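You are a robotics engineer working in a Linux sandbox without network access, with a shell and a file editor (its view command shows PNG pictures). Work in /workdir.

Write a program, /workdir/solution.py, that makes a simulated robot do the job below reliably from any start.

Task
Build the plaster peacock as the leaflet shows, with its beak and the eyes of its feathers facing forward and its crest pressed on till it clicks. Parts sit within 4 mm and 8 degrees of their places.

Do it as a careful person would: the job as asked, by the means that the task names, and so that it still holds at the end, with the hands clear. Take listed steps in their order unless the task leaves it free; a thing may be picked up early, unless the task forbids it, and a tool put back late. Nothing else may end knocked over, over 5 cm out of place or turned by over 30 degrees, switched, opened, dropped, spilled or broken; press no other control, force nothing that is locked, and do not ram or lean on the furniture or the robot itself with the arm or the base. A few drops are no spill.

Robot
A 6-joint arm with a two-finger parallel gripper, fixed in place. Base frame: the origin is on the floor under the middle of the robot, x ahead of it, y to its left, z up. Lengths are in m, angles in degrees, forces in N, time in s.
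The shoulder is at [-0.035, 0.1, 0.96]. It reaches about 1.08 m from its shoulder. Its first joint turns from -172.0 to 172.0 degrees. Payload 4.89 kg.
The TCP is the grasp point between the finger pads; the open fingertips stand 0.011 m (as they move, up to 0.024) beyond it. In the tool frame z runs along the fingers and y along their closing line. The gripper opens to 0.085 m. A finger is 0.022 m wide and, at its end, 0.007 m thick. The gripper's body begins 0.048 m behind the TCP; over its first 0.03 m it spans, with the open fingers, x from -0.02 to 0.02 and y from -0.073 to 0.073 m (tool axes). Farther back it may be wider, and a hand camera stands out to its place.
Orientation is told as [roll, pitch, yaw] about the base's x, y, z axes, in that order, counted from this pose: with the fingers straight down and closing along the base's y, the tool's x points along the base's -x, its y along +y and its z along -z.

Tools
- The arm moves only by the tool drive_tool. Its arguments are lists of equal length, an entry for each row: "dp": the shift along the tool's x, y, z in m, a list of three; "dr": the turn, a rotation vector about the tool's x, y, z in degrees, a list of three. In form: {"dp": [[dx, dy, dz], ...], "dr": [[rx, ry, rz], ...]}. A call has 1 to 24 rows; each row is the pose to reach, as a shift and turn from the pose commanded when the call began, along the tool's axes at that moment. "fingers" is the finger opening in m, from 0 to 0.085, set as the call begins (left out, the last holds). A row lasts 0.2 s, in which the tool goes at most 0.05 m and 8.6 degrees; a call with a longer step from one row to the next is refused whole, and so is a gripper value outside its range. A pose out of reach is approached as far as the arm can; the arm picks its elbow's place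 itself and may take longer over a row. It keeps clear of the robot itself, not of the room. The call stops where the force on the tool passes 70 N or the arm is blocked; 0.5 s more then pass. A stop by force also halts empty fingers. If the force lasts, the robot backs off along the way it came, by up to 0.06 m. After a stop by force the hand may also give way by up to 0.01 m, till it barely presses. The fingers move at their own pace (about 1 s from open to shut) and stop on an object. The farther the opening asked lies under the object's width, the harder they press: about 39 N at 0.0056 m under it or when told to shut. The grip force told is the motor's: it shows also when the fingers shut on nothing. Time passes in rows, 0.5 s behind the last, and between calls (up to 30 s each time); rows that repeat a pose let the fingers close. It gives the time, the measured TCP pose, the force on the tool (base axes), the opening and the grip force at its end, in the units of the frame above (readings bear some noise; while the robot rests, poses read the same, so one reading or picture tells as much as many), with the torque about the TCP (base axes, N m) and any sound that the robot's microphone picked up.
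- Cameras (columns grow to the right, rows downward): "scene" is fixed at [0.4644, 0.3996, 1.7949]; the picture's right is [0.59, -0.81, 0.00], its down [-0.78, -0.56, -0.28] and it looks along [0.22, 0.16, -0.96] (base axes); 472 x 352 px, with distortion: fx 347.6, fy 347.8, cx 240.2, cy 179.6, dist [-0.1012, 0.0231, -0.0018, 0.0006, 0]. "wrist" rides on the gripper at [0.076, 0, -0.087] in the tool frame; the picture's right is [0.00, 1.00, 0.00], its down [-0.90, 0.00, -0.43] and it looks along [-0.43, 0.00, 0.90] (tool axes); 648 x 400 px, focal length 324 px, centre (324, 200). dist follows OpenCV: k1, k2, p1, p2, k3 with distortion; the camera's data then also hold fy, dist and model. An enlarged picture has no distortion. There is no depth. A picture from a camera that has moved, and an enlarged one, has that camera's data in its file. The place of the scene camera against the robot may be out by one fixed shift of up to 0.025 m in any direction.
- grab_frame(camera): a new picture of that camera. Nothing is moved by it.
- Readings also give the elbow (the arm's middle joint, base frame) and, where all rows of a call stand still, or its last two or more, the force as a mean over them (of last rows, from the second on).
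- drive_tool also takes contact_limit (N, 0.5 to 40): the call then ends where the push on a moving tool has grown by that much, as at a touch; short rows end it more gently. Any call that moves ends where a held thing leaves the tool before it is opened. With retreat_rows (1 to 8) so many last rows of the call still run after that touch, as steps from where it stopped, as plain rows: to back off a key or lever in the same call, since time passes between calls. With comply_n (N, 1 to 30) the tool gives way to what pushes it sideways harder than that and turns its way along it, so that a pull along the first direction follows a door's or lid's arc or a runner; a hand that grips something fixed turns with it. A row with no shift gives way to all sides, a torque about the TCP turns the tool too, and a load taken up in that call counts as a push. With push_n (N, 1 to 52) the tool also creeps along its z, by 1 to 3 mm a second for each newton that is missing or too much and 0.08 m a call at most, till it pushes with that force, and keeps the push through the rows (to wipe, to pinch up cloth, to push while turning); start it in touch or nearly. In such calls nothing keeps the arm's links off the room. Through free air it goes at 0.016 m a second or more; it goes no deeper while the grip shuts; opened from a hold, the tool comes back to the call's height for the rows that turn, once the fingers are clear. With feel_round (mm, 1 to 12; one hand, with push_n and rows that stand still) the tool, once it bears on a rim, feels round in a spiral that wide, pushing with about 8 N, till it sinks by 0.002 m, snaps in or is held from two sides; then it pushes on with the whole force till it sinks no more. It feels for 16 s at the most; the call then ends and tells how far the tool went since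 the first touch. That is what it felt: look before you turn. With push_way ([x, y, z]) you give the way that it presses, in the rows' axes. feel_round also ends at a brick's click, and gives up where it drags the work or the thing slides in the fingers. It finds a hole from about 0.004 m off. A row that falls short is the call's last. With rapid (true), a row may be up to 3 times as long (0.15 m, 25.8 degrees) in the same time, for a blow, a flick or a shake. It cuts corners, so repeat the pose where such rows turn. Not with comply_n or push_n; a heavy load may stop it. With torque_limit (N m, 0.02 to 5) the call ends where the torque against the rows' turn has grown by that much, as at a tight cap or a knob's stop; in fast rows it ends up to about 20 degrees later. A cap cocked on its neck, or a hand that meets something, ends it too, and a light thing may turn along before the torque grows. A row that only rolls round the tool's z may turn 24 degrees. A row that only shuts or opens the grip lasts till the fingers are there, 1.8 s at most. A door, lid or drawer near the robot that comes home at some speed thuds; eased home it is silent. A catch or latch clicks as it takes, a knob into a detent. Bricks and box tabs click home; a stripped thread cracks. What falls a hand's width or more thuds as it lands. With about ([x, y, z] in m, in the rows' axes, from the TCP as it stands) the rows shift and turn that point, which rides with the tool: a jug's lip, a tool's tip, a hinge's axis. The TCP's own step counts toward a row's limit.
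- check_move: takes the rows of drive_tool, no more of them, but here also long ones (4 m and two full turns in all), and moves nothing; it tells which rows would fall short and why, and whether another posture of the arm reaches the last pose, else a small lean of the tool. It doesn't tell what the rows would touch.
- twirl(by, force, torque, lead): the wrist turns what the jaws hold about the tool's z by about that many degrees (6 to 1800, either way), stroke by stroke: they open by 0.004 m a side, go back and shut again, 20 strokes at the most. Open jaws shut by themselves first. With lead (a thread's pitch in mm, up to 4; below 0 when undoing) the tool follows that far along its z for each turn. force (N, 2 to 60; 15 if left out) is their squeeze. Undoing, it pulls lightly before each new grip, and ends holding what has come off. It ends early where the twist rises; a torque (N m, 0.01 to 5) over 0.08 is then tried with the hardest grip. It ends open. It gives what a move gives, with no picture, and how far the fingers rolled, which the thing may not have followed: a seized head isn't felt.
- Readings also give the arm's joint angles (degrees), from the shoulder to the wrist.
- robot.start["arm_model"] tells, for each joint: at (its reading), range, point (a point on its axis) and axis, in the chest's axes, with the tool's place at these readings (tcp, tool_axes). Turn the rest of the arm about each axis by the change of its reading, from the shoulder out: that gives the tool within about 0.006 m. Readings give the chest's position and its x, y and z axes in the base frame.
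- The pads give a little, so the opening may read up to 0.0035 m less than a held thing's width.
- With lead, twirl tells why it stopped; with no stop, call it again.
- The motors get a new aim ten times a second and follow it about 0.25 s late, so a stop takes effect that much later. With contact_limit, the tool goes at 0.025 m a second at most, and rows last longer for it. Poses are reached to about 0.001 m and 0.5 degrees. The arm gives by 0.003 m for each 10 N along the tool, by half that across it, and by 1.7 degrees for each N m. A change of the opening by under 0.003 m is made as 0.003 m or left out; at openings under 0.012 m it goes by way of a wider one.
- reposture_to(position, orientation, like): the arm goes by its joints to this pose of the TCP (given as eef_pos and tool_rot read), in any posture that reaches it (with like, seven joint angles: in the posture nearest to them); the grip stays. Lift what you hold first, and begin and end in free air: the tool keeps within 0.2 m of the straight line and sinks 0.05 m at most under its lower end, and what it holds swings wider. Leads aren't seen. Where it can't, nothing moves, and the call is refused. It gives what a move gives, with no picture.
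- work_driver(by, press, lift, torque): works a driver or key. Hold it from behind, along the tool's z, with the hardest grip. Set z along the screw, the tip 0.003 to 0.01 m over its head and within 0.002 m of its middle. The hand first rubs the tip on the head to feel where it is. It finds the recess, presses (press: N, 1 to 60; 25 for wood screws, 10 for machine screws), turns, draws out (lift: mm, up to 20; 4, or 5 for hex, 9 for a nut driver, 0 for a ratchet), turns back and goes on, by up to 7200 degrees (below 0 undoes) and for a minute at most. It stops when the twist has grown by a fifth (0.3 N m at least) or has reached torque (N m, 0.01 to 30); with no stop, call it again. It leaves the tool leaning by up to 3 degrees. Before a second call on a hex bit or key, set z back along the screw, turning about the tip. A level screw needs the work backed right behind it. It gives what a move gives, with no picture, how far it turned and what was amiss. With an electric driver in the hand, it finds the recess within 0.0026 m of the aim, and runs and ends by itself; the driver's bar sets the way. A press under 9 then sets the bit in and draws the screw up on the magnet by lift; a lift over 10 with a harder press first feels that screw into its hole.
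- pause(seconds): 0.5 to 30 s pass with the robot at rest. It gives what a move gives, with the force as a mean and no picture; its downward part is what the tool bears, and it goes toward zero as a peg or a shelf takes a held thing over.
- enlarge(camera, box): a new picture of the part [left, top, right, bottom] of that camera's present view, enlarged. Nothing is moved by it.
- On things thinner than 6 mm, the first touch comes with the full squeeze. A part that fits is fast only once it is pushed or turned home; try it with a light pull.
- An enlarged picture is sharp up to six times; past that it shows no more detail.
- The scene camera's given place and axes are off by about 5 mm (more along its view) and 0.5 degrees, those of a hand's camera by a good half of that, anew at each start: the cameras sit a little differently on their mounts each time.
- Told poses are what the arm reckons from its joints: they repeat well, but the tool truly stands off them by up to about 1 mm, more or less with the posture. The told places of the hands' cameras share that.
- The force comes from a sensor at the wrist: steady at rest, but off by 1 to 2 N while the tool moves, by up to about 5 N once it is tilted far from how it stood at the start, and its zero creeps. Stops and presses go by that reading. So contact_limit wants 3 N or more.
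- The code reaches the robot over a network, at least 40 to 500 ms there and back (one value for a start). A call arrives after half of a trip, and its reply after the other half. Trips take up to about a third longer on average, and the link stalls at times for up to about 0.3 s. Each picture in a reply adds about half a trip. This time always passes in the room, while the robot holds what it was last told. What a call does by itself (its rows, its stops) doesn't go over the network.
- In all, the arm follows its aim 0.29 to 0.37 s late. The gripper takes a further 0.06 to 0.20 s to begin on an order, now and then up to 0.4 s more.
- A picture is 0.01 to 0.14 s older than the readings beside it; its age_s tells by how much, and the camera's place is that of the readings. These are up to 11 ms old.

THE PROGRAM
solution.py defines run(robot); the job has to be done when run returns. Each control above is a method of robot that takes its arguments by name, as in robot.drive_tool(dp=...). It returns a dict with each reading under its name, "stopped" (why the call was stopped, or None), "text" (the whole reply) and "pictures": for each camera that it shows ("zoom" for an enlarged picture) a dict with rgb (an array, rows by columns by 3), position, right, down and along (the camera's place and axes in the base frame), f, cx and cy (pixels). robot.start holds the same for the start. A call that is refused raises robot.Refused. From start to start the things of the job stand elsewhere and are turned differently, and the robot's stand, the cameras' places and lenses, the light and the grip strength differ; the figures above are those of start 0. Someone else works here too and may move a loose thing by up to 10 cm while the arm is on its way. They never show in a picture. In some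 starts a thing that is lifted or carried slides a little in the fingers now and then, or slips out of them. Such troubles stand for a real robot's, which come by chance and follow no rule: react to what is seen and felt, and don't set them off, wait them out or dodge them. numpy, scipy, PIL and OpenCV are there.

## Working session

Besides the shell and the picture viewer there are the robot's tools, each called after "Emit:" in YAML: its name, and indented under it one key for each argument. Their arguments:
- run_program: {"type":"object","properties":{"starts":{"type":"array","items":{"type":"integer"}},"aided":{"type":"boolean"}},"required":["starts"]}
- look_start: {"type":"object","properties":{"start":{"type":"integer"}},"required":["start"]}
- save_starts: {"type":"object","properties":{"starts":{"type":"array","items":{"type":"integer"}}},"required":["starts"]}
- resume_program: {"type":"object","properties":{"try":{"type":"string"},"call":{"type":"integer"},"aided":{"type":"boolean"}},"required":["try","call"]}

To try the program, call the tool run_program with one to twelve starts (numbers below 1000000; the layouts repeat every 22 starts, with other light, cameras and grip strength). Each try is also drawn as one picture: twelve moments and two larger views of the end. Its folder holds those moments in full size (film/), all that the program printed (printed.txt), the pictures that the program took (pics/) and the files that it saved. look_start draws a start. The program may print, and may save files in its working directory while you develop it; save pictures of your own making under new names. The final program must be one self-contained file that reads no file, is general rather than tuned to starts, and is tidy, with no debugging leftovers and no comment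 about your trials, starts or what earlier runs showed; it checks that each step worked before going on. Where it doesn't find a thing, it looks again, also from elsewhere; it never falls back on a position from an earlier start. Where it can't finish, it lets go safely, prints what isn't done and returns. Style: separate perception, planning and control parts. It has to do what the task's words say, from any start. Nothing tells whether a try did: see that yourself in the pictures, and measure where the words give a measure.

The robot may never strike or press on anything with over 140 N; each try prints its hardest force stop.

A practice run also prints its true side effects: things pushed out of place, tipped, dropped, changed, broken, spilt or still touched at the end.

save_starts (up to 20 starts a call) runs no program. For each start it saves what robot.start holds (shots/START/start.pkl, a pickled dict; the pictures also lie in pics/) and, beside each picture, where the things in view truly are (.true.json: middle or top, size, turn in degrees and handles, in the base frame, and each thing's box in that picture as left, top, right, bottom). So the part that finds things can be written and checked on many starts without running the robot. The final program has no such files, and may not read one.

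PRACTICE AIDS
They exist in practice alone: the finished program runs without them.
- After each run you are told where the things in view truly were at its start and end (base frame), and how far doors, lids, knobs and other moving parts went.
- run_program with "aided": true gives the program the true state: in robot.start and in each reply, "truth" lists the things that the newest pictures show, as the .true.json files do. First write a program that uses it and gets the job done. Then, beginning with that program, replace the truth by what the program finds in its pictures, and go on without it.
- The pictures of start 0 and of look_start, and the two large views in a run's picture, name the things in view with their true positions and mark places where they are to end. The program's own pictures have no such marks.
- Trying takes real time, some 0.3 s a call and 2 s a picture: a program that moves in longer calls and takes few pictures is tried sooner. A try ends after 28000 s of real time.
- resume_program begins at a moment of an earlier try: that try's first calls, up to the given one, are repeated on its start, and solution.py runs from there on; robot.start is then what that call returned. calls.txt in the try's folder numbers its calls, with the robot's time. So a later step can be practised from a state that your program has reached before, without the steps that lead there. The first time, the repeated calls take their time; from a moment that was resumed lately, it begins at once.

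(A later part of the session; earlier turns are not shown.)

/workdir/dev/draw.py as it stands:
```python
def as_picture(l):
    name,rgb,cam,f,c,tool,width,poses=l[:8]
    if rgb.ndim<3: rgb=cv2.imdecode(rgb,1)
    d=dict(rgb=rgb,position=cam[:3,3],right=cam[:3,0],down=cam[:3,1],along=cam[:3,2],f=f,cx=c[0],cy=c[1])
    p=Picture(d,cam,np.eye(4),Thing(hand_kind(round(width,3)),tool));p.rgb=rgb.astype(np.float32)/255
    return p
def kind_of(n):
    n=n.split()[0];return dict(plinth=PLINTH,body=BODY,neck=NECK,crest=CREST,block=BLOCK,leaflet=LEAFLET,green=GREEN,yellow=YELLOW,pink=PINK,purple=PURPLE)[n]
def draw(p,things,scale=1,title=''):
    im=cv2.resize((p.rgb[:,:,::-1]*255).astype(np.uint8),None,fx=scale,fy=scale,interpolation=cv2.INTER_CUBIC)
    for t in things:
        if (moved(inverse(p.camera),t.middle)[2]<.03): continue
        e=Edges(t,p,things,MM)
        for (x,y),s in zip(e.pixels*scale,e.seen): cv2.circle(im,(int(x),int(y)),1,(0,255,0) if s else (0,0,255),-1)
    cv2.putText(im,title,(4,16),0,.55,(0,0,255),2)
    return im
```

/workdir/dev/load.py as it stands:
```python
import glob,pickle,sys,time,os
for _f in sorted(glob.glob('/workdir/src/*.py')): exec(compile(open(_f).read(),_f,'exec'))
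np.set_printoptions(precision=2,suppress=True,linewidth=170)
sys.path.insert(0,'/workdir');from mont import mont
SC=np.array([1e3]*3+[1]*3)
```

```bash
cd /workdir && cat src/h_hands.py src/i_job.py
```

```text
# ============================================================================
# The job: handling things
# ============================================================================

NUDGES = [(0, 0), (0, 0), (1.2, 0), (-1.2, 0), (0, 1.2), (0, -1.2), (2.4, 0.5), (-2.4, -0.5), (2, -1.2), (-2, 1.2)]


class Hands:
    """Takes things up, plugs them in, sets them down and slides the plinth."""

    def __init__(self, rig, scout):
        self.rig, self.arm, self.world, self.scout = rig, rig.arm, rig.world, scout
        self.failed_grips = []

    def hover_over(self, thing, grip):
        """Stands off from a thing and looks; tells whether all is still as planned."""
        before = thing.pose
        self.rig.go(thing.pose @ grip.tool @ shift(z=-STAND_OFF), grip.opening)
        picture = self.rig.look()
        if self.scout.glance(picture):
            return False
        if thing.seat and thing.seat.host.kind is BLOCK:
            self.scout.confirm(thing.seat.host, picture)
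        self.scout.confirm(thing, picture if thing.kind is PLINTH else self.rig.look(thing.window()))
        return (np.linalg.norm(thing.middle - moved(before, thing.kind.centre)) < 4 * MM
                and gap(before, thing.pose)[1] < 5)

    def close_on(self, thing, grip):
        arm, tool = self.arm, thing.pose @ grip.tool
        arm.line(tool @ shift(z=-0.85 * STAND_OFF))
        if not self.rig.nose(tool, 5 * MM, 5):
            arm.line(tool)
        reached = gap(arm.pose, tool)[0] < 3 * MM
        if reached:
            arm.pinch(grip.width)
        if not reached or arm.squeeze < FIRM or not -7 * MM < arm.width - grip.width < 2 * MM:
            self.failed_grips.append(grip)
            self.let_go(grip)
            raise Trouble(f"the fingers got no proper hold of the {thing}")

    def let_go(self, grip):
        self.arm.fingers(grip.opening)
        self.rig.held = None
        self.arm.line(self.arm.pose @ shift(z=-STAND_OFF), 8 * MM)

    def take(self, thing, seats, keep_free):
        """Picks a thing up in a grip that leads to one of the seats, or to a rest if none are given."""
        for _ in range(4):
            pick = Transfer(self.world, thing, seats, keep_free).pick(self.failed_grips)
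            if not pick:
                raise NoWay(f"there is no way to take the {thing}")
            thing.pose = pick.pose
            if self.hover_over(thing, pick.grip):
                break
        else:
            raise Trouble(f"the place of the {thing} is unclear")
        self.close_on(thing, pick.grip)
        rig, way_out = self.rig, Stop(thing.pose, thing.seat).way_out
        rig.held, rig.grip, thing.seat = thing, pick.grip, None
        self.arm.clicked &= thing.kind is not CREST
        lifted = rigid(position=way_out) @ self.arm.pose
        if rig.nose(lifted, 5 * MM, 8) and rig.nose(lifted, 3 * MM, 12):
            self.failed_grips.append(pick.grip)
            self.let_go(pick.grip)
            raise Trouble(f"the {thing} does not come free")
        self.scout.gauge(rig.look(thing.window()), known=False)

    def put(self, seats, keep_free):
        """Brings the held thing to one of the seats, or to a rest where it can be gripped anew."""
        rig, thing = self.rig, self.rig.held
        for _ in range(4):
            grip = rig.grip
            stop = Transfer(self.world, thing, seats, keep_free).drop(grip)
            if not stop:
                raise NoWay(f"there is no way to put the {thing} down")
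            spin = stop.seat and inverse(stop.seat.pose) @ stop.pose
            rig.go(rigid(position=stop.way_out) @ stop.pose @ grip.tool)
            picture = rig.look()
            changed = self.scout.glance(picture)
            self.scout.gauge(rig.look(thing.window()))
            if stop.seat:
                self.scout.confirm(stop.seat.host, picture)
            far, angle = gap(grip.tool, rig.grip.tool)
            if not changed and far < 5 * MM and angle < 5:
                break
        if stop.seat:
            self.plug(stop.seat, spin)
        else:
            self.set_down(stop.pose)

    def set_down(self, pose):
        rig, thing = self.rig, self.rig.held
        touched = rig.nose(shift(z=5 * MM) @ pose @ rig.grip.tool, 4 * MM, 3)
        if not touched and not rig.nose(shift(z=-8 * MM) @ pose @ rig.grip.tool, MM, 3):
            rig.nose(shift(z=HOVER) @ pose @ rig.grip.tool, 5 * MM, 8)
            raise Trouble(f"the {thing} did not meet the table")
        thing.pose = pose
        self.let_go(rig.grip)

    def lay_down(self, keep_free, tilts=(0,)):
        """Lowers the held thing onto a free part of the table, as it hangs or tilted so that it tips over."""
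        rig, thing = self.rig, self.rig.held
        for pose in layings(self.world, thing, rig.grip, keep_free, tilts):
            if list(rig.views([shift(z=HOVER) @ pose @ rig.grip.tool])):
                return self.set_down(pose)
        raise NoWay(f"there is no room to lay the {thing} down")

    def plug(self, seat, spin):
        """Steers the held thing into a seat by eye and by touch, pushes it home and lets go."""
        rig, thing = self.rig, self.rig.held

        def tool_for(height, nudge=(0, 0)):
            return seat.pose @ spin @ shift(nudge[0] * MM, nudge[1] * MM, height) @ rig.grip.tool

        def height():
            return (inverse(seat.pose) @ thing.pose)[2, 3]

        def lift(distance):
            return rigid(position=seat.pose[:3, 2] * distance)

        def aim(firm):
            mouth = moved(seat.pose, box_corners((-0.02, -0.02, seat.depth), (0.02, 0.02, seat.depth)))
            picture = rig.look(np.r_[thing.window(4 * MM), mouth])
            self.scout.gauge(picture, firm=firm)
            self.scout.confirm(seat.host, picture)

        try:
            rig.nose(tool_for(seat.depth + AIM), 4 * MM, 4)
            for attempt, nudge in enumerate(NUDGES):
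                aim(firm=attempt > 0)
                rig.nose(tool_for(seat.depth + 3 * MM, nudge), 2 * MM, 4)
                rig.nose(tool_for(-6 * MM, nudge), 1.2 * MM, 5)
                if height() < 0.62 * seat.depth:
                    break
                rig.adopt(lift(seat.depth - height()) @ thing.pose)  # It stands on the seat's rim.
                rig.nose(lift(5 * MM) @ self.arm.pose, 2 * MM, 8)
            else:
                raise Trouble(f"the {thing} does not find its seat")
            rig.nose(lift(-max(height(), 0) - 3 * MM) @ self.arm.pose, 0.8 * MM, 7)
        except Trouble:
            if rig.held:
                rig.nose(lift(seat.depth + HOVER - height()) @ self.arm.pose, 4 * MM, 12)
            raise
        thing.seat = seat
        self.let_go(rig.grip)
        if seat.host.kind is BLOCK:
            self.scout.review(thing)
        else:
            self.scout.inspect([thing])

    def press(self, crest):
        """Presses the crest down with the shut fingertips, ever harder, till it clicks."""
        rig, arm = self.rig, self.arm
        grip = plan_press(self.world, crest)
        tool, down = crest.pose @ grip.tool, -crest.home()[:3, 2]
        rig.go(tool @ shift(z=-STAND_OFF), WIDEST / 2)
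        arm.fingers(0.0)
        try:
            arm.line(rigid(position=-down * 12 * MM) @ tool)
            for force in (5, 14, 20, 27, 35):
                if not rig.nose(rigid(position=down * (6 + force / 2) * MM) @ tool, MM, force) or arm.clicked:
                    break
        finally:
            arm.line(rigid(position=-down * 2 * HOVER) @ tool, 8 * MM)
        if not arm.clicked:
            raise Trouble("the crest did not click")

    def slide_plinth(self, grip, poses):
        """Slides the plinth over the table through the poses."""
        plinth = self.world.one_of(PLINTH)
        if not self.hover_over(plinth, grip):
            return
        self.close_on(plinth, grip)
        held_up = self.arm.follow([shift(z=MM) @ pose @ grip.tool for pose in poses + poses[-1:]], contact_limit=16)
        self.world.put(plinth, self.arm.pose @ inverse(grip.tool))
        self.let_go(grip)
        self.scout.locate_plinth()
        if held_up:
            raise Trouble("the plinth did not slide freely")


# ============================================================================
# The job: the leaflet's steps
# ============================================================================

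@contextlib.contextmanager
def reported():
    try:
        yield
    except Trouble as trouble:
        print(f"Trouble: {trouble}.")


class Job:
    """Does what the state of the build calls for next; after any trouble it looks at everything anew."""

    MOST_ACTIONS, MOST_TROUBLES = 90, 14

    def __init__(self, robot):
        self.scene, self.rig = robot.start["pictures"]["scene"], Rig(robot)
        self.world, self.scout = self.rig.world, Scout(self.rig)
        self.hands = Hands(self.rig, self.scout)
        self.site_ready, self.clearing, self.fumbles = False, None, 0

    def build(self):
        """Tells whether the peacock stands finished and has been looked over."""
        troubles, informed = 0, False
        for _ in range(self.MOST_ACTIONS):
            try:
                if not informed:
                    self.take_stock()
                    informed = True
                if self.world.open_steps():
                    self.advance(self.world.open_steps()[0])
                    continue
                if not self.rig.arm.clicked:
                    self.hands.press(self.world.one_of(CREST))
                self.scout.inspect(self.world.riders(self.world.one_of(PLINTH)))
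                if not self.world.open_steps():
                    return True
                informed = not self.scout.missing()
            except Trouble as trouble:
                print(f"Trouble: {trouble}.")
                troubles, informed = troubles + 1, False
                self.fumbles += bool(self.rig.held)
                if troubles > self.MOST_TROUBLES:
                    break
        return False

    def take_stock(self):
        plinth = self.world.one_of(PLINTH)
        if plinth:
            self.scout.locate_plinth()
            if self.world.riders(plinth):
                self.scout.inspect(self.world.riders(plinth))
        else:
            self.scout.first_look(self.scene)
        self.scout.survey()
        self.site_ready = False

    def advance(self, step):
        """Does one thing toward a step."""
        world, held = self.world, self.rig.held
        seats = [Seat(world.one_of(step.host), place, step.depth) for place in world.open_places(step)]
        keep_free = peacock_at(world.one_of(PLINTH).pose)
        if not held:
            self.clearing, self.fumbles = None, 0
            if self.site_ready:
                self.fetch(step, seats, keep_free)
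            else:
                self.prepare_site()
        elif self.fumbles > 2:
            self.hands.lay_down(keep_free)
        elif self.clearing or self.fumbles == 2 or held.kind is not step.kind:
            self.hands.put((), self.clearing or keep_free)
        else:
            self.hands.put([seat for seat in seats if world.vacant(seat.pose)], keep_free)

    def prepare_site(self):
        """Slides the plinth to where the arm reaches all its seats, after clearing away what is in the way."""
        slide = plan_slide(self.world)
        stranded = not slide and stranded_parts(self.world)
        if stranded:
            self.clear_away(stranded, peacock_at(self.world.one_of(PLINTH).pose))
        elif not slide:
            self.site_ready = True
        elif slide.blockers:
            self.clear_away(slide.blockers, [Thing(PLINTH, pose) for pose in slide.poses] + peacock_at(slide.poses[-1]))
        else:
            self.hands.slide_plinth(slide.grip, slide.poses)

    def clear_away(self, blockers, keep_free):
        movable = [thing for thing in blockers if Transfer(self.world, thing, (), keep_free).pick()]
        self.hands.take((movable or blockers)[0], (), keep_free)
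        self.clearing = keep_free

    def fetch(self, step, seats, keep_free):
        """Takes up the best part for a step, or else something that keeps the hand from it."""
        world, spares = self.world, self.world.spares(step)
        if not spares:
            raise Trouble(f"no {Thing(step.kind, None)} is to be seen")
        for thing in spares:
            if world.riders(thing):
                return self.clear_away(world.riders(thing)[-1:], keep_free)
        choices = []
        for thing in spares:
            vacant = [seat for seat in seats if world.vacant(seat.pose, thing)]
            pick = Transfer(world, thing, vacant, keep_free).pick(self.hands.failed_grips)
            choices += [((not thing.seat, -pick.detours, pick.merit), thing, vacant)] if pick else []
        if choices:
            _, thing, vacant = max(choices, key=lambda choice: choice[0])
            return self.hands.take(thing, vacant, keep_free)
        blockers = blockers_of(world, spares[0], seats, keep_free)
        if blockers:
            return self.clear_away(blockers, keep_free + spares)
        if not spares[0].seat and not world.stands(spares[0]):
            self.hands.take(spares[0], (), keep_free)
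            self.hands.lay_down(keep_free, tilts=(55, -55, 0))
        raise NoWay(f"there is no way to bring the {spares[0]} to its place as it lies")

    def withdraw(self):
        """Puts down what is still held and takes the hand up and away."""
        for way in (functools.partial(self.hands.put, ()), self.hands.lay_down, self.hands.lay_down):
            with reported():
                if self.rig.held:
                    way([])
        with reported():
            next(self.rig.views(overviews(self.scout.azimuth, self.world.level)), None)


def run(robot):
    job = Job(robot)
    done = job.build()
    job.withdraw()
    left = [str(Thing(step.kind, None)) for step in job.world.open_steps()]
    print("The peacock is built." if done else f"Not done: {', '.join(left) or 'the last check'}.")
```

```bash
cd /workdir && sed -n 150,200p src/b_kit.py && cat dev/show2.py && python dev/show2.py 036_start263:34,35,121,123r
```

```text
              Piece("dark", np.r_[ring(3.2, 3.2, -0.03, count=12), ring(3.2, 3.2, 0, count=12)])]
    pinches = [Pinch((0, 0, 14), (1, 0, 0), [(0, 13), (0, 17), (7, 20), (-7, 20)], 0),
               Pinch((0, 0, 16), (1, 0, 0), [(3.5, 20.5), (-3.5, 20.5)], 1.5),
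               Pinch((0, 0, 3), (1, 0, 0), [(0, 20)], 3)]
    return Kind("crest", "gold", pieces, pinches, [(0, 1, -0.127), (0, 0.001, 1)], turned=True)


def make_block():
    pieces = [Piece("wood", box_corners((-120, -35, 29.9), (120, 35, 30)), slack=MM),
              Piece("side", box_corners((-120, -35, 0), (120, 35, 29.9)), traced=False)]
    for x in (socket[0, 3] / MM for socket in BLOCK_SOCKETS):
        pieces.append(Piece("dark", box_corners((x - 5, -5, 30), (x + 5, 5, 30.03))))
    return Kind("block", "wood", pieces, spacing=6 * MM)


def make_leaflet():
    board = [(x, y + thickness, z) for x in (-210, 210) for y, z in ((0, 0), (135, 265)) for thickness in (0, 3)]
    stand = box_corners((-210, 3, 0), (210, 193, 3))
    pieces = [Piece("white", board, slack=2 * MM), Piece("white", stand, traced=False)]
    return Kind("leaflet", "white", pieces, spacing=10 * MM)


PLINTH, BODY, NECK, CREST = make_plinth(), make_body(), make_neck(), make_crest()
BLOCK, LEAFLET = make_block(), make_leaflet()
GREEN, YELLOW, PINK, PURPLE = (make_feather(paint) for paint in ("green", "yellow", "pink", "purple"))


def fan_socket(number):
    return FAN @ turn("y", number * SOCKET_STEP) @ shift(z=FAN_RADIUS * MM - SOCKET_DEPTH)


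# A step of the leaflet: what goes on what, where, and how far it slides in.
Step = namedtuple("Step", "kind host places depth")
STEPS = [Step(GREEN, PLINTH, [fan_socket(-3), fan_socket(3)], SOCKET_DEPTH),
         Step(YELLOW, PLINTH, [fan_socket(-2), fan_socket(2)], SOCKET_DEPTH),
         Step(PINK, PLINTH, [fan_socket(-1), fan_socket(1)], SOCKET_DEPTH),
         Step(PURPLE, PLINTH, [fan_socket(0)], SOCKET_DEPTH),
         Step(BODY, PLINTH, [shift(0, -12 * MM, 23 * MM)], 10 * MM),
         Step(NECK, BODY, [shift(0, -11 * MM, 25.4 * MM)], 17.6 * MM),
         Step(CREST, NECK, [shift(z=81.2 * MM)], 7.3 * MM)]


class Seat:
    """A place on a host where a part is plugged in along its own z."""

    def __init__(self, host, place, depth):
        self.host, self.place, self.depth = host, place, depth

    @property
    def pose(self):
        return self.host.pose @ self.place
exec(open('/workdir/dev/load.py').read());exec(open('/workdir/dev/draw.py').read())
ims=[]
for a in sys.argv[1:]:
    d,ii=a.split(':');log=pickle.load(open(glob.glob(f'runs/{d}*/log.pkl')[0] if '_' not in d else f'runs/{d}/log.pkl','rb'))
    for i in ii.split(','):
        raw=i.endswith('r');i=int(i.rstrip('r'))
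        ims.append(draw(as_picture(log[i]),[] if raw else [Thing(kind_of(n),p) for n,p in log[i][7]],1,f'{d} {i} {log[i][0]}'))
cv2.imwrite('m0.png',mont(ims,3 if len(ims)!=4 else 2))
```

View /workdir/m0.png

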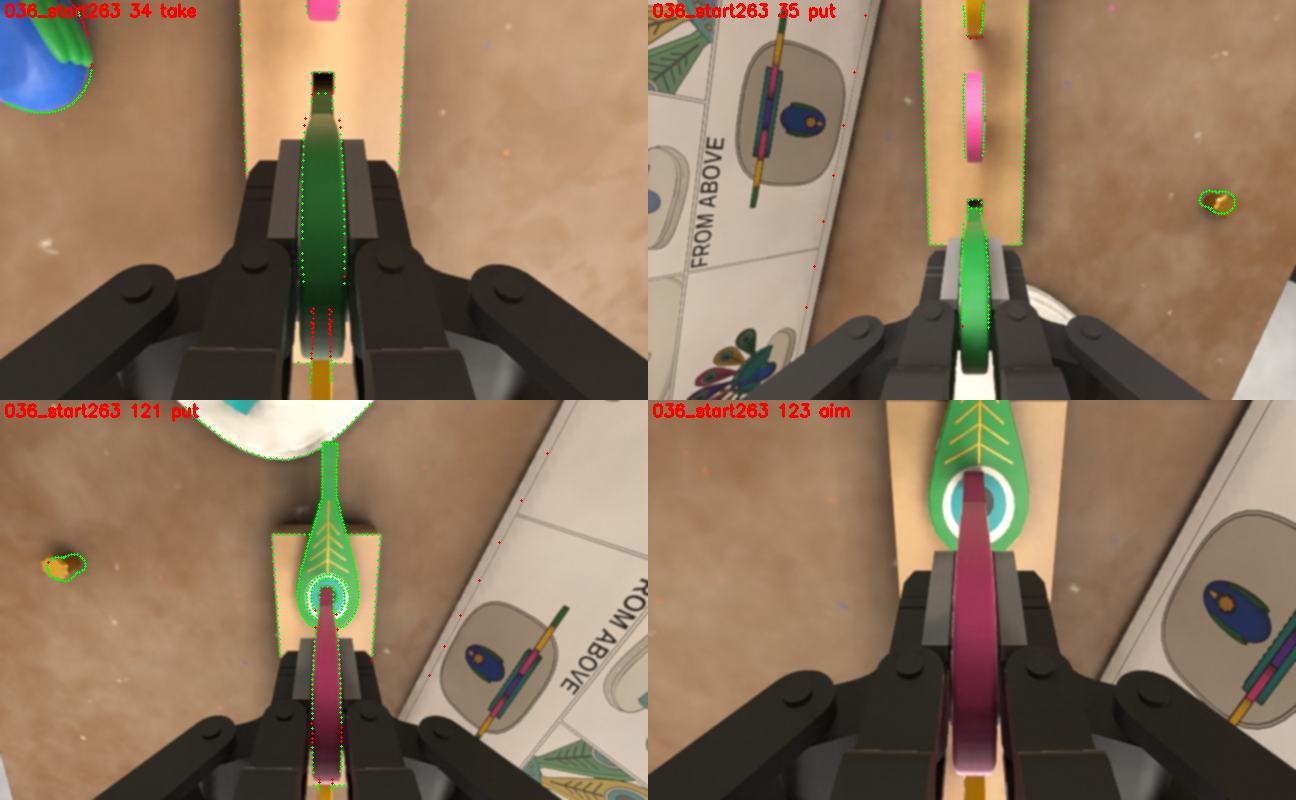

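```bash
cd /workdir && cat src/d1_motion.py
```

```text
# ============================================================================
# Planning: the arm's joints, clearances and paths
# ============================================================================

SHOULDER = np.array([0.06, 0.0, 0.96])
UPPER_ARM, FOREARM, SIDE_STEP, WRIST, TOOL = 0.425, 0.392, 0.134, 0.1, 0.242
FLANGE = rigid([[-1, 0, 0], [0, 0, 1], [0, 1, 0]])
JOINT_RANGES = np.array([(-165, -90, 16, -60, 25, -171), (165, 107, 150, 265, 155, 171)])
AMPLE = 20 * MM


def joints_for(tool, slack=0.0):
    """The joint angles, elbow up, that put the tool there; None where it is out of reach."""
    wrist = tool[:3, 3] - TOOL * tool[:3, 2] - SHOULDER
    span = math.hypot(wrist[0], wrist[1])
    if span < 1.5 * SIDE_STEP:
        return None
    pan = math.degrees(math.atan2(wrist[1], wrist[0]) - math.asin(SIDE_STEP / span))
    back = turn("z", -pan)[:3, :3]
    axes, wrist = back @ tool[:3, :3], back @ wrist
    pitch, swing = math.atan2(-axes[0, 2], -axes[2, 2]), math.acos(min(max(axes[1, 2], -1), 1))
    out, up = wrist[0] - WRIST * math.cos(pitch), wrist[2] + WRIST * math.sin(pitch)
    cosine = (out ** 2 + up ** 2 - UPPER_ARM ** 2 - FOREARM ** 2) / (2 * UPPER_ARM * FOREARM)
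    if abs(cosine) > 1:
        return None
    elbow = math.acos(cosine)
    lift = math.atan2(out, up) - math.atan2(FOREARM * math.sin(elbow), UPPER_ARM + FOREARM * cosine)
    side = np.array([math.cos(pitch), 0, -math.sin(pitch)]) @ axes
    joints = np.r_[pan, np.degrees([lift, elbow, lift + elbow - pitch, swing, math.atan2(side[1], -side[0])])]
    return joints if ((joints > JOINT_RANGES[0] - slack) & (joints < JOINT_RANGES[1] + slack)).all() else None


def arm_line(joints):
    """Points along the middle of the arm, from the shoulder to the wrist."""
    lift, fore, pitch = np.radians([joints[1], joints[1] + joints[2], joints[1] + joints[2] - joints[3]])
    links = [(0, 0, 0), (UPPER_ARM * np.sin(lift), 0, UPPER_ARM * np.cos(lift)),
             (FOREARM * np.sin(fore), 0, FOREARM * np.cos(fore)), (0, SIDE_STEP, 0),
             (WRIST * np.cos(pitch), 0, -WRIST * np.sin(pitch))]
    return SHOULDER + moved(turn("z", joints[0]), np.cumsum(links, axis=0))


def tool_at(joints):
    return (rigid(position=arm_line(joints)[-1]) @ turn("z", joints[0]) @ turn("y", joints[1] + joints[2] - joints[3])
            @ turn("x", -joints[4]) @ turn("y", joints[5]) @ FLANGE @ shift(z=TOOL))


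def box_distances(points, boxes):
    """From each point to the nearest of the boxes."""
    outside = np.maximum(np.maximum(boxes[0] - points[:, None], points[:, None] - boxes[1]), 0)
    return np.sqrt(np.einsum("ijk,ijk->ij", outside, outside).min(1))


class Room:
    """The table and the things on it, for telling how far the arm keeps off them (AMPLE at most)."""

    CELL = 24 * MM

    def __init__(self, things, level):
        self.level = level
        self.points = np.vstack([[(0, 0, -1)]] + [moved(thing.pose, thing.kind.skin) for thing in things])
        grid = np.floor(self.points / self.CELL)
        _, first, self.cell_of = np.unique(grid @ (1e6, 1e3, 1), return_index=True, return_inverse=True)
        self.cells = (grid[first] + 0.5) * self.CELL

    def tree(self):
        return cKDTree(self.points)

    def over_table(self, tool, opening):
        """The pads may come nearer to the table than the rest of the hand."""
        low, high = hand_boxes(round(opening, 3))
        lowest = np.minimum(low * tool[2, :3], high * tool[2, :3]).sum(1) + tool[2, 3] - self.level
        return min(AMPLE, lowest[2:].min(), 2 * lowest[:2].min() + 2 * MM)

    def round_hand(self, tool, opening):
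        boxes, back = hand_boxes(round(opening, 3)), inverse(tool)
        cells = moved(back, self.cells)
        close = np.linalg.norm(cells - (0.01, 0, -0.08), axis=1) < 0.19
        close[close] = box_distances(cells[close], boxes) < AMPLE + self.CELL * 0.87
        near = moved(back, self.points[close[self.cell_of]])
        return box_distances(near, boxes).min(initial=self.over_table(tool, opening))

    def round_arm(self, tool, joints):
        line = np.r_[arm_line(joints)[1:], moved(tool, [(0, 0, -0.2)])]
        links, offsets = np.diff(line, axis=0), self.cells[:, None] - line[:-1]
        shares = np.clip((offsets * links).sum(2) / (links * links).sum(1), 0, 1)
        nearest = np.linalg.norm(offsets - shares[..., None] * links, axis=2).min()
        return min(nearest - self.CELL / 2, line[:, 2].min() - self.level) - 0.068

    def round_thing(self, kind, pose):
        """Leaves the table out."""
        return min(AMPLE, self.tree.query(moved(pose, kind.skin), distance_upper_bound=AMPLE)[0].min())

    def hides(self, point, eye, margin):
        """Whether something stands in the line of sight to a point on a thing."""
        line = point + np.outer(np.arange(0.025, 0.15, 2 * MM), unit(eye - point))
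        return self.tree.query(line, distance_upper_bound=AMPLE)[0].min() < margin

    def round_robot(self, joints, opening, load=None):
        """`load` is the kind of a held thing and its pose in the tool frame."""
        tool = tool_at(joints)
        free = min(self.round_hand(tool, opening), self.round_arm(tool, joints))
        if load and free > 0:
            kind, pose = load[0], tool @ load[1]
            free = min(free, self.round_thing(kind, pose), moved(pose, kind.points)[:, 2].min() - self.level)
        return free


def joint_rows(start, end, stride):
    """Joint angles on the straight way between two postures; the tool moves `stride` at most from each to the next."""
    tools = [tool_at(joints) for joints in np.linspace(start, end, 7)]
    longest = max(max(far, angle * 0.0054) for far, angle in map(gap, tools, tools[1:]))
    return np.linspace(start, end, int(6.3 * longest / stride) + 2)[1:]


def raised(tool, height):
    """The posture with the tool that much higher, drawn in toward the shoulder as far as need be."""
    inward = unit((SHOULDER - tool[:3, 3]) * (1, 1, 0))
    postures = (joints_for(rigid(position=UP * height + inward * draw) @ tool, 5) for draw in np.arange(0, 0.3, 0.02))
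    return next((joints for joints in postures if joints is not None), None)


class Path:
    """The way between two poses of the tool.

    It keeps well off all things, as far as that can be had. An empty hand crosses high. A load, given as its kind
    and its pose in the tool frame, stays low and over the table, where it would survive a fall.
    """

    LOW = 0.1

    def __init__(self, room, start, goal, opening, load=None):
        self.room, self.tools, self.opening, self.load = room, (start, goal), opening, load
        self.ends = [joints_for(start, 12), joints_for(goal, 3)]
        if self.ends[0] is None or self.ends[1] is None:
            raise NoWay("a pose is out of reach")
        self.tight = [(tool[:3, 3], room.round_robot(joints, opening, load))
                      for tool, joints in zip(self.tools, self.ends)]
        for margin in (AMPLE, 12 * MM, 6 * MM):
            self.margin, self.floor = margin, 0.15 if margin == AMPLE and not load else 0.0
            self.postures = self.over_the_top()
            if self.postures:
                return
        raise NoWay("no free path")

    def clear(self, *postures):
        for joints in (row for a, b in zip(postures, postures[1:]) for row in joint_rows(a, b, 14 * MM)):
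            at = tool_at(joints)[:3, 3]
            if at[2] < self.room.level + self.floor and min(math.dist(at[:2], end[:2]) for end, _ in self.tight) > 0.07:
                return False
            need = min(self.margin, *(0.7 * free + self.margin * 5 * math.dist(at, end) for end, free in self.tight))
            if self.room.round_robot(joints, self.opening, self.load) < need - MM:
                return False
        return True

    def escapes(self, tool, end):
        """The ways back and up from an end, with their lengths."""
        for back, height in itertools.product((0, 0.04, 0.09), (0, 0.04, 0.08, 0.13, 0.2, 0.3)):
            way = [raised(tool @ shift(z=-back), up) for up in sorted({0, height})]
            if all(joints is not None for joints in way) and (not back or self.margin < AMPLE) and self.clear(end, *way):
                yield 1.2 * back + height, way

    def over_the_top(self):
        """The postures of a way that rises as far as need be, both ends included; or None."""
        first, last = self.ends
        if self.clear(first, last):
            return [first, last]
        ways = [sorted(self.escapes(tool, end), key=lambda way: way[0]) for tool, end in zip(self.tools, self.ends)]
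        for (_, out), (_, home) in sorted(itertools.product(*ways), key=lambda pair: pair[0][0] + pair[1][0]):
            if self.clear(out[-1], home[-1]):
                return [first, *out, *home[::-1], last]
        for (_, out), (_, home) in itertools.product(ways[0][-2:], ways[1][-2:]):
            above = [np.r_[way[-1][0], -5, 90, 85, 90, way[-1][5]] for way in (out, home)]
            if self.clear(out[-1], *above, home[-1]):
                return [first, *out, *above, *home[::-1], last]
        return None

    def low_postures(self, table):
        """Postures all over the table that hold the load low, with the wrist about as at either end."""
        kind, held = self.load
        spots = table.places()[::20, ::20][table.inside[::20, ::20] > 0.07]
        for tool in self.tools:
            pose = tool @ held
            middle = moved(pose, kind.centre)
            lift = self.room.level + self.LOW - moved(pose, kind.points)[:, 2].min()
            for x, y in [middle[:2], *spots]:
                swing = heading((x, y) - SHOULDER[:2]) - heading(middle - SHOULDER)
                joints = joints_for(standing(x, y, middle[2] + lift, swing) @ rigid(position=-middle) @ tool)
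                if joints is not None and self.room.round_robot(joints, self.opening, self.load) >= self.margin:
                    yield joints

    def hazard(self, joints, table):
        """How bad a fall of the load would be."""
        kind, pose = self.load[0], tool_at(joints) @ self.load[1]
        excess = max(moved(pose, kind.points)[:, 2].min() - self.room.level - self.LOW, 0)
        return 1 + (excess / 0.06) ** 2 + 8 * (table.look_up(table.inside, moved(pose, kind.centre)) < 0.04)

    def keep_low(self, table):
        """Goes round things instead of over them, where that is safer for the load."""
        count, hazards = len(self.postures), [self.hazard(joints, table) for joints in self.postures]
        if max(hazards[1:-1], default=0) < 3:
            return
        nodes = np.array(self.postures + list(self.low_postures(table)))
        hazards = np.array(hazards + [1] * (len(nodes) - count))
        lengths = np.linalg.norm((nodes[:, None] - nodes) * (0.013, 0.01, 0.007, 0.004, 0.004, 0.002), axis=2)
        costs = lengths * (1 + lengths) * (hazards[:, None] + hazards) / 2 + 0.15
        cleared = set(zip(range(count), range(1, count)))
        for _ in range(300):
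            way = traced_back(dijkstra(costs, indices=0, return_predecessors=True)[1], count - 1)
            for link in [link for link in zip(way, way[1:]) if link not in cleared]:
                if not self.clear(*nodes[list(link)]):
                    costs[link] = np.inf
                    break
                cleared.add(link)
            else:
                self.postures = list(nodes[way])
                return


def traced_back(parents, node):
    """The nodes from the root of a tree to one of them."""
    way = [node]
    while parents[way[0]] >= 0:
        way.insert(0, parents[way[0]])
    return way


def view_pose(target, distance, bearing, tilt, roll=0.0):
    """The tool pose whose camera looks at the target along a bearing, `tilt` degrees from straight down."""
    camera = standing(*target, bearing) @ turn("y", 180 - tilt) @ turn("z", 90 + roll) @ shift(z=-distance)
    return camera @ inverse(CAMERA)


def around_shoulder(reach, azimuth, height):
    return moved(standing(*SHOULDER[:2], height, azimuth), (reach, 0, 0))


def overviews(azimuth, level):
    """Three high views that cover the table within reach, round a direction from the shoulder."""
    for side in (-1, 0, 1):
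        target = around_shoulder(0.9, azimuth + 17 * side, level)
        sight = target - around_shoulder(0.42, azimuth + 30 * side, level + 0.53)
        yield view_pose(target, np.linalg.norm(sight), heading(sight), lean(-unit(sight)))


def close_views(azimuth, level):
    """Steeper views, from other sides, into what the overviews leave hidden."""
    for reach, side, swing in ((0.85, 0, 0), (0.85, 22, -45), (0.85, -22, 45), (0.85, -22, -25), (0.85, 22, 25),
                               (0.62, 35, 0), (0.62, 0, 0), (0.62, -35, 0), (0.8, 0, 70), (0.8, 0, -70)):
        yield view_pose(around_shoulder(reach, azimuth + side, level), 0.42, azimuth + side + swing, 24)


def calibration_views(target):
    """Views of a point from several sides and distances, two of them rolled."""
    azimuth = heading(target - SHOULDER)
    for distance, swing, tilt, roll in ((0.25, 0, 30, 0), (0.3, -60, 35, 0), (0.4, 0, 35, -80), (0.3, 60, 35, 0),
                                        (0.3, 0, 30, 80), (0.35, -35, 52, 0), (0.35, 35, 52, 0), (0.3, 0, 55, 0)):
        yield view_pose(target, distance, azimuth + swing, tilt, roll)


def side_views(target, offset):
    """Steep views of a point from all round."""
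    for swing, tilt in ((-75, 25), (75, 25), (0, 25), (180, 12), (-45, 40), (45, 40), (0, 50)):
        poses = [view_pose(target, 0.33, heading(target - SHOULDER) + swing + offset, tilt, roll) for roll in (0, 180)]
        yield next((pose for pose in poses if joints_for(pose) is not None), poses[0])


def face_views(thing, target):
    """Slanting views of a thing's front, then of its back, then steeper ones from its sides."""
    backward = heading(thing.pose[:, 1])
    for swing, tilt, rolls in ((25, 50, [0]), (-25, 50, [0]), (0, 35, [0, 180]), (55, 40, [0, 180]), (-55, 40, [0, 180]),
                               (155, 45, [0]), (-155, 45, [0]), (90, 30, [0]), (-90, 30, [0]), (180, 15, [0])):
        poses = [view_pose(target, 0.3, backward + swing, tilt, roll) for roll in rolls]
        yield next((pose for pose in poses if joints_for(pose) is not None), poses[0])
```

```bash
cd /workdir && cat src/d2_grips.py
```

```text
# ============================================================================
# Planning: grips, and how to bring a part to its seat
# ============================================================================

STAND_OFF = 55 * MM
HOVER, AIM = 25 * MM, 7 * MM


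class Grip:
    """The tool's pose in a thing's frame, the thing's width between the pads, and where they touch it (tool frame)."""

    def __init__(self, kind, tool, width, touch, cost):
        self.kind, self.tool, self.width, self.touch, self.cost = kind, tool, width, touch, cost
        self.opening, self.plan = min(width + 22 * MM, WIDEST), self

    def with_tool(self, tool):
        """The same grip as it has turned out in the hand."""
        grip = Grip(self.kind, tool, self.width, self.touch, self.cost)
        grip.plan = self.plan
        return grip

    def shows_peg(self):
        """Whether the camera has a good view of the thing's peg, if it has one."""
        camera = (self.tool @ CAMERA)[:3, 3]
        to_peg = unit(camera * (1, 1, 0)) * 3.5 * MM + UP * 2 * MM - camera
        depth = min(piece.ray_depths(camera, unit(to_peg)[None])[0] for piece in self.kind.pieces)
        in_view = unit(to_peg) @ (self.tool @ CAMERA)[:3, 2] > 0.92
        return not self.kind.pegged or (in_view and depth > np.linalg.norm(to_peg) - 12 * MM)

    def can_aim(self, room, pose, depth, margin=4 * MM):
        """Whether the camera can watch the thing's peg, if it has one, enter a seat."""
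        eye = (pose @ shift(z=depth + AIM) @ self.tool @ CAMERA)[:3, 3]
        rim = unit((self.tool @ CAMERA)[:3, 3] * (1, 1, 0)) * 4 * MM + UP * (depth + AIM / 2)
        return not self.kind.pegged or (self.shows_peg and not room.hides(moved(pose, rim), eye, margin))

    def poses(self, pose, way_out):
        """Tool poses at a thing: gripping it, backed off from it, and drawing it out."""
        tool = pose @ self.tool
        return [tool, rigid(position=way_out) @ tool, tool @ shift(z=-STAND_OFF),
                rigid(position=way_out / 2) @ tool, tool @ shift(z=-STAND_OFF / 2)]

    def clearances(self, room, poses):
        yield room.round_hand(poses[0], self.width)
        for tool in poses:
            yield room.round_hand(tool, self.opening)


@functools.lru_cache(maxsize=None)
def grips_of(kind):
    """All grips in which the pads close squarely on a pinch and nothing else of the hand touches."""
    grips = []
    for pinch, side in itertools.product(kind.pinches, (1, -1)):
        line = side * np.array(pinch.line, float)
        down = unit(line * line[2] - UP)
        base = rigid(np.c_[np.cross(line, down), line, down], np.array(pinch.middle) * MM)
        for angle, (rank, (x, z)) in itertools.product(range(-180, 180, 10), enumerate(pinch.spots)):
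            tool = base @ turn("y", angle) @ shift(-x * MM, 0, -z * MM)
            local = moved(inverse(tool), kind.skin)
            between_pads = local[(abs(local[:, 0]) < 11 * MM) & (abs(local[:, 2] - 4 * MM) < 19 * MM), 1]
            width, offset = np.ptp(between_pads), (between_pads.max() + between_pads.min()) / 2
            cost = pinch.cost + 0.1 * rank + 0.6 * min(abs(angle) / 45, 2) ** 2
            grip = Grip(kind, tool @ shift(y=offset), width, shift(x * MM, 0, z * MM), cost)
            local = local - (0, offset, 0)
            passing = np.vstack([local + UP * back for back in (0, 0.02, 0.04)])
            if (abs(offset) < 2 * MM and width < WIDEST - 10 * MM
                    and box_distances(local, hand_boxes(round(width, 3))[:, 2:]).min() > 1.5 * MM
                    and box_distances(passing, hand_boxes(round(grip.opening, 3))).min() > 4 * MM):
                grips.append(grip)
    return sorted(grips, key=lambda grip: grip.cost)


class Stop:
    """A pose in which a thing rests, on the table or in a seat."""

    def __init__(self, pose, seat=None, cost=0.0):
        self.pose, self.seat, self.cost = pose, seat, cost
        self.way_out = pose[:3, 2] * (seat.depth + HOVER) if seat else UP * 1.5 * HOVER


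def berth_merit(room, grip, pose, way_out, least, slack=0.0):
    """How well the arm can grip a thing at a pose and draw it out; None if it keeps less than `least` off things."""
    downward = -pose[2, :3] @ grip.tool[:3, 2]
    if downward < 0.4 or room.over_table(pose @ grip.tool, grip.width) < least:
        return None
    poses = grip.poses(pose, way_out)
    postures = list(itertools.takewhile(lambda joints: joints is not None, (joints_for(p, slack) for p in poses)))
    if len(postures) < len(poses) or np.ptp(postures, axis=0).max() > 60:
        return None
    free = AMPLE
    for clearance in itertools.chain(grip.clearances(room, poses), map(room.round_arm, poses[:3], postures)):
        free = min(free, clearance)
        if free < least:
            return None
    return min(free / (12 * MM), 1) + min(np.min(postures, axis=0)[2], 36) / 40 + downward


def can_lift(room, thing):
    """Whether nothing hangs over a loose thing."""
    heights = [] if thing.seat else np.arange(1.5 * HOVER, 0.13, 15 * MM)
    return all(room.round_thing(thing.kind, shift(z=height) @ thing.pose) > 4 * MM for height in heights)


Pick = namedtuple("Pick", "detours merit grip pose")
Slide = namedtuple("Slide", "grip poses blockers")


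class Transfer:
    """Ways to bring a thing to one of the seats, if need be by putting it down and gripping it anew.

    Without seats the goal is any rest that keeps away from the things in `keep_free`.
    """

    def __init__(self, world, thing, seats=(), keep_free=()):
        self.world, self.thing, self.keep_free = world, thing, list(keep_free)
        self.fallen = lean(thing.pose[:3, 2]) > 45
        self.room, self.berths = Room(world.without(thing), world.level), {}
        self.later_room = Room(world.without(thing) + self.keep_free, world.level)
        self.goals = [Stop(seat.pose, seat) for seat in seats] or self.rests

    def berth(self, grip, stop, taking=False):
        """The merit of a grip at a stop and the thing's pose there, or None."""
        if (grip, stop) not in self.berths:
            self.berths[grip, stop] = max(self._berths(grip, stop, taking), key=lambda berth: berth[0], default=None)
        return self.berths[grip, stop]

    def _berths(self, grip, stop, taking):
        """The grip that the hand has, and one on a fallen thing, may come nearer to other things than the rest."""
        least, slack = (4 * MM, 0) if grip is grip.plan else (2 * MM, 3)
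        if not stop.seat and not (self.world.stands(self.thing) if taking else lean(stop.pose[:3, 2]) < 5):
            least = MM
        if stop.seat and not taking and (stop.seat.host.kind is PLINTH and grip.cost > 1.9
                                         or not grip.plan.can_aim(self.room, stop.pose, stop.seat.depth, least)):
            return
        room = self.room if taking or stop.seat else self.later_room
        for pose in grip.kind.spun(stop.pose):
            merit = berth_merit(room, grip, pose, stop.way_out, least, slack)
            if merit is not None:
                yield merit - stop.cost, pose

    def rests(self):
        """Where the thing can be put down for a while: upright, or else lying if it is not upright now."""
        kind, world = self.thing.kind, self.world
        upright, *lying = kind.rests
        poses = [(turn("z", yaw) @ rest, 1) for rest in lying for yaw in range(0, 360, 30) if self.fallen]
        if kind.name == "feather":
            stops = [Stop(seat.pose, seat) for seat in block_seats(world.things) if world.vacant(seat.pose, self.thing)]
        else:
            stops, poses = [], poses + [(turn("z", yaw) @ upright, 0) for yaw in range(0, 30 if kind.turned else 360, 30)]
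        spots = free_spots(world, self.thing, self.keep_free) if poses else []
        return stops + [Stop(shift(x, y, world.level) @ pose, cost=cost + more) for x, y, cost in spots
                        for pose, more in poses]

    def stages(self):
        """The goals, then the rests that are one grip away from these, and so on."""
        stops = self.goals
        for _ in range(4 if self.fallen else 2):
            yield stops
            onward = (grip for grip in grips_of(self.thing.kind) if any(self.berth(grip, stop) for stop in stops))
            onward = list(itertools.islice(onward, 12 if stops is self.goals and not self.fallen else None))
            stops = [rest for rest in self.rests if any(self.berth(grip, rest) for grip in onward)]
        yield stops

    def best(self, offers):
        """From (merit, grip) pairs the best that leads on: how many rests it needs, its merit, grip and stop."""
        for detours, stops in enumerate(self.stages()):
            options = []
            for merit, grip in sorted(offers, key=lambda offer: -offer[0]):
                berths = [(berth, stop) for stop in stops if (berth := self.berth(grip, stop))]
                if berths:
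                    (there, pose), stop = max(berths, key=lambda pair: pair[0][0])
                    options.append((detours, merit + there, grip, Stop(pose, stop.seat)))
                if len(options) == 8:
                    break
            if options:
                return max(options, key=lambda option: option[1])
        return None

    def pick(self, avoid=()):
        """The best way from where the thing lies: rests needed, merit, grip, and the thing's pose for that grip."""
        here = Stop(self.thing.pose, self.thing.seat)
        offers = [(berth[0] - grip.cost - sum(grip is bad for bad in avoid), grip) for grip in grips_of(self.thing.kind)
                  if (berth := self.berth(grip, here, taking=True))]
        best = self.best(offers) if offers and can_lift(self.room, self.thing) else None
        return best and Pick(*best[:3], self.berth(best[2], here, taking=True)[1])

    def drop(self, grip):
        """The stop to bring the thing to in the grip that it has; any rest where none leads on."""
        best = self.best([(0, grip)]) or Transfer(self.world, self.thing, (), self.keep_free).best([(0, grip)])
        return best and best[3]


def plan_press(world, crest):
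    """How to set the shut fingertips on top of the crest, as upright as can be."""
    room = Room(world.without(crest), world.level)
    for tilt in (0, 10, 20):
        options = []
        for spin, side in itertools.product(range(0, 360, 15), (1, -1)):
            tool = standing(0, 0, CREST.corners[-1, 2], spin) @ turn("y", 180 + side * tilt) @ shift(z=-fingertip(0))
            grip = Grip(CREST, tool, 0.0, np.eye(4), 0.0)
            merit = berth_merit(room, grip, crest.pose, UP * HOVER, 4 * MM)
            options += [] if merit is None else [(merit, grip)]
        if options:
            return max(options, key=lambda option: option[0])[1]
    raise NoWay("there is no way to press the crest")


def blockers_of(world, thing, seats, keep_free):
    """The loose parts without any one of which the thing could be brought to one of the seats."""
    blockers = []
    for other in world.without(thing):
        if other.kind.pinches and other.kind is not PLINTH and not world.built_in(other):
            emptier = copy.copy(world)
            emptier.things = world.without(other)
            blockers += [other] if Transfer(emptier, thing, seats, keep_free).pick() else []
    return blockers


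def stranded_parts(world):
    """The small parts that can be taken up now, but not once the steps before theirs are done."""
    site, built, stranded = world.one_of(PLINTH).pose, [], []
    for step, part in finished_layout():
        thing = next(iter(world.spares(step)), None)
        if thing and thing.kind.name != "feather" and not thing.seat:
            gone = {other.kind for other in built}
            room = Room([other for other in world.without(thing) if other.kind not in gone] + built, world.level)
            if not any(berth_merit(room, grip, pose, UP * HOVER, 7 * MM, -3) is not None
                       for grip in grips_of(thing.kind) for pose in thing.kind.spun(thing.pose)):
                stranded += [thing] if Transfer(world, thing, (), peacock_at(site)).pick() else []
        built.append(Thing(part.kind, site @ part.pose))
    return stranded


def layings(world, thing, grip, keep_free, tilts):
    """Poses on free parts of the table for a held thing, turned about the vertical and tilted about the pads."""
    room, spots = Room([], world.level), free_spots(world, thing, keep_free)
    for tilt, (x, y, _), yaw in itertools.product(tilts, spots, (0, 45, -45, 90, -90, 135, -135, 180)):
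        pose = thing.pose @ grip.tool @ turn("y", tilt) @ inverse(grip.tool)
        pose = standing(x, y, 0, yaw) @ rigid(position=-moved(pose, thing.kind.centre)) @ pose
        pose = thing.kind.laid(pose, world.level)
        if room.over_table(pose @ grip.tool, grip.width) > -5 * MM and joints_for(pose @ grip.tool) is not None:
            yield pose


def free_spots(world, thing, keep_free, count=3):
    """Roomy places on the table within easy reach: x, y and a cost."""
    room = world.table.room(world.without(thing) + keep_free)
    places = world.table.places().reshape(-1, 2)
    reach = np.linalg.norm(places - SHOULDER[:2], axis=1)
    costs = (12 * np.maximum(0.11 - room.ravel(), 0) + 8 * np.maximum(abs(reach - 0.66) - 0.14, 0)
             + 0.5 * np.linalg.norm(places - thing.middle[:2], axis=1))
    costs[room.ravel() < thing.kind.radius + 10 * MM] = np.inf
    spots = []
    while len(spots) < count and np.isfinite(costs.min()):
        spots.append((*places[costs.argmin()], costs.min()))
        costs[np.linalg.norm(places - spots[-1][:2], axis=1) < 0.12] = np.inf
    return spots


# ============================================================================
# Planning: where the plinth has to stand for the arm to reach all its seats
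# ============================================================================

def finished_layout():
    """All parts with their poses on the plinth, in the order of the steps."""
    poses, layout = {PLINTH: np.eye(4)}, []
    for step in STEPS:
        for place in step.places:
            poses[step.kind] = poses[step.host] @ place
            layout.append((step, Thing(step.kind, poses[step.kind])))
    return layout


def peacock_at(site):
    """The plinth and all its parts, as they would stand at a site."""
    return [Thing(PLINTH, site)] + [Thing(part.kind, site @ part.pose) for _, part in finished_layout()]


@functools.lru_cache(maxsize=None)
def seat_grips(index):
    """Good grips for a part of the finished layout that keep the hand off the earlier parts, with the part's pose."""
    layout = finished_layout()
    step, part = layout[index]
    earlier = [other for at, (its, other) in enumerate(layout) if at < index or (at > index and its is step)]
    room, found = Room(earlier + [Thing(PLINTH, np.eye(4))], 0.0), []
    for grip, pose in itertools.product(grips_of(step.kind), step.kind.spun(part.pose)[::2]):
        poses = grip.poses(pose, pose[:3, 2] * (step.depth + HOVER))
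        if grip.cost < 0.5 and grip.can_aim(room, pose, step.depth) and poses[0][2, 2] < -0.4 and all(
                clearance > 5 * MM for clearance in grip.clearances(room, poses)):
            found.append((grip, pose))
    return found[:24]


class Site:
    """Tells whether the rest of the peacock can be built with the plinth at a pose, and how to slide it there."""

    STRIDE, SWING, SPAN = 15 * MM, 10, 16

    def __init__(self, world, ignored=()):
        self.world, self.plinth = world, world.one_of(PLINTH)
        self.loose = [thing for thing in world.without(self.plinth, *ignored) if not world.built_in(thing)]
        self.tasks = []
        for index, (step, _) in enumerate(finished_layout()):
            if world.open_places(step):
                gone = {part.kind for _, part in finished_layout()[:index + 1]}
                gone -= {step.kind} if len(world.open_places(step)) > 1 else set()
                around = [thing for thing in self.loose if thing.kind not in gone]
                self.tasks.append((index, step, Room(around, world.level)))
        self.fallen = {}
        for thing in self.loose:
            if thing.kind.pinches and not thing.seat and not world.stands(thing):
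                room = Room([other for other in self.loose if other is not thing], world.level)
                self.fallen[thing] = [(grip, pose) for grip in grips_of(thing.kind) for pose in thing.kind.spun(thing.pose)
                                      if berth_merit(room, grip, pose, UP * HOVER, 2 * MM) is not None]

    def frees(self, site, least):
        """Whether the plinth, with what is on it, leaves the hand room to take up what has fallen."""
        for thing, options in self.fallen.items():
            room = Room([Thing(part.kind, site @ inverse(self.plinth.pose) @ part.pose)
                         for part in [self.plinth] + self.world.riders(self.plinth)], self.world.level - AMPLE)
            if options and not (can_lift(room, thing) and any(
                    berth_merit(room, grip, pose, UP * HOVER, least) is not None
                    for grip, pose in options[::len(options) // 40 + 1])):
                return False
        return True

    def serves(self, site, least, slack):
        for task in list(self.tasks):
            index, step, room = task
            options = [(grip, site @ pose) for grip, pose in seat_grips(index)]
            pose = options[0][1]
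            way_out = pose[:3, 2] * (step.depth + HOVER)
            if (all(berth_merit(room, grip, at, way_out, least, slack) is None for grip, at in options) or
                    min(room.round_thing(step.kind, at) for at in (pose, rigid(position=way_out) @ pose)) < least):
                self.tasks.sort(key=lambda other: other is not task)
                return False
        return self.frees(site, least)

    def slide(self, least, slack, longest):
        """The grip and the plinth's poses on the shortest slide to a place that serves, or None."""
        table, start = self.world.table, self.plinth.pose
        if self.serves(start, least, slack):
            return None, [start]
        room, rim = table.room(self.loose), PLINTH.pieces[2].points
        rim = rim[rim[:, 2] == 0]

        def pose_of(state):
            return standing(*(start[:3, 3] + (state[0] * self.STRIDE, state[1] * self.STRIDE, 0)),
                            heading(start[:, 0]) + state[2] * self.SWING)

        def clearance(state):
            return table.look_up(room, moved(pose_of(state), rim)).min()

        shifts, swings = np.arange(-self.SPAN, self.SPAN + 1), np.arange(-18, 19)
        offsets = np.stack(np.meshgrid(shifts, shifts, indexing="ij"), -1)[:, :, None] * self.STRIDE
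        free = np.stack([table.look_up(room, moved(pose_of((0, 0, swing)), rim)[:, :2] + offsets).min(-1)
                         for swing in swings], -1)
        open_cells = free > np.clip(clearance((0, 0, 0)) - MM, 0, 9 * MM)
        open_cells.flat[free.size // 2] = True
        states = np.stack(np.meshgrid(shifts, shifts, swings, indexing="ij"), -1).reshape(-1, 3)
        lengths, parents = shortest_ways(open_cells, 1 + 60 * np.maximum(AMPLE - free, 0), len(states) // 2)
        around, built = Room(self.loose, self.world.level), self.world.riders(self.plinth)
        riders = [(thing.kind, inverse(start) @ thing.pose) for thing in built]
        grips = [grip for grip in grips_of(PLINTH)
                 if berth_merit(Room(built, self.world.level), grip, start, UP * MM, 4 * MM, 30) is not None]
        for node in np.argsort(lengths):
            if lengths[node] * self.STRIDE > longest or not grips:
                return None
            if node == len(states) // 2 or states[node, :2].sum() % 2 or free.flat[node] < 9 * MM:
                continue
            if self.serves(pose_of(states[node]), least, slack):
                way = traced_back(parents, node)
                poses = [pose_of(state) for state in straightened(
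                    states[way], lambda state: clearance(state) >= min(free.flat[way].min(), 15 * MM) - 0.5 * MM)]
                if all(around.round_thing(kind, pose @ place) > 8 * MM for pose in poses for kind, place in riders):
                    grip = next((grip for grip in grips if can_slide(around, grip, poses)), None)
                    if grip:
                        return grip, poses
        return None


def shortest_ways(open_cells, weights, source):
    """Dijkstra's lengths and parents over the open cells of a grid."""
    numbers = np.arange(open_cells.size).reshape(open_cells.shape)
    padded = np.pad(np.where(open_cells, numbers, -1), 1, constant_values=-1)
    links = []
    for step in itertools.product((-1, 0, 1), repeat=3):
        others = np.roll(padded, step, (0, 1, 2))[1:-1, 1:-1, 1:-1]
        linked = open_cells & (others >= 0) & any(step)
        links.append((weights[linked] * np.linalg.norm(step), others[linked], numbers[linked]))
    costs, sources, targets = map(np.concatenate, zip(*links))
    return dijkstra(coo_matrix((costs, (sources, targets)), (numbers.size,) * 2).tocsr(),
                    indices=source, return_predecessors=True)


def straightened(way, allowed):
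    """States half a cell apart along a way through a grid, with its corners cut where that is allowed."""
    states, at = [way[0]], 0
    while at < len(way) - 1:
        for to in range(len(way) - 1, at, -1):
            line = np.linspace(way[at], way[to], 2 * abs(way[to] - way[at]).max() + 1)[1:]
            if to == at + 1 or all(map(allowed, line)):
                break
        states.extend(line)
        at = to
    return states


def can_slide(room, grip, poses):
    tools = [pose @ grip.tool for pose in poses]
    if any(berth_merit(room, grip, pose, UP * 5 * MM, 6 * MM) is None for pose in (poses[0], poses[-1])):
        return False
    postures = [joints_for(tool) for tool in tools]
    return (all(joints is not None for joints in postures) and abs(np.diff(postures, axis=0)).max() < 30
            and all(room.round_robot(joints, grip.width) > 5 * MM for joints in postures)
            and Room([], room.level).round_hand(tools[0], grip.opening) > 5 * MM)


def plan_slide(world):
    """The grip, the plinth's poses on its way, and the parts to clear away first; None if all can or must stay."""
    if Site(world).serves(world.one_of(PLINTH).pose, 6 * MM, 0):
        return None
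    small = [thing for thing in world.things if thing.kind in (BODY, NECK, CREST) and not thing.seat]
    for least, slack, longest in ((11 * MM, -6, 0.3), (8 * MM, -2, 0.7)):
        for count in range(len(small) + 1):
            for ignored in itertools.combinations(small, count):
                slide = Site(world, ignored).slide(least, slack, longest)
                if slide:
                    return Slide(*slide, list(ignored))
    return None
```

```bash
cd /workdir && python dev/show2.py 036_start263:63,63r,66,34r
```

```text
(no output)
```

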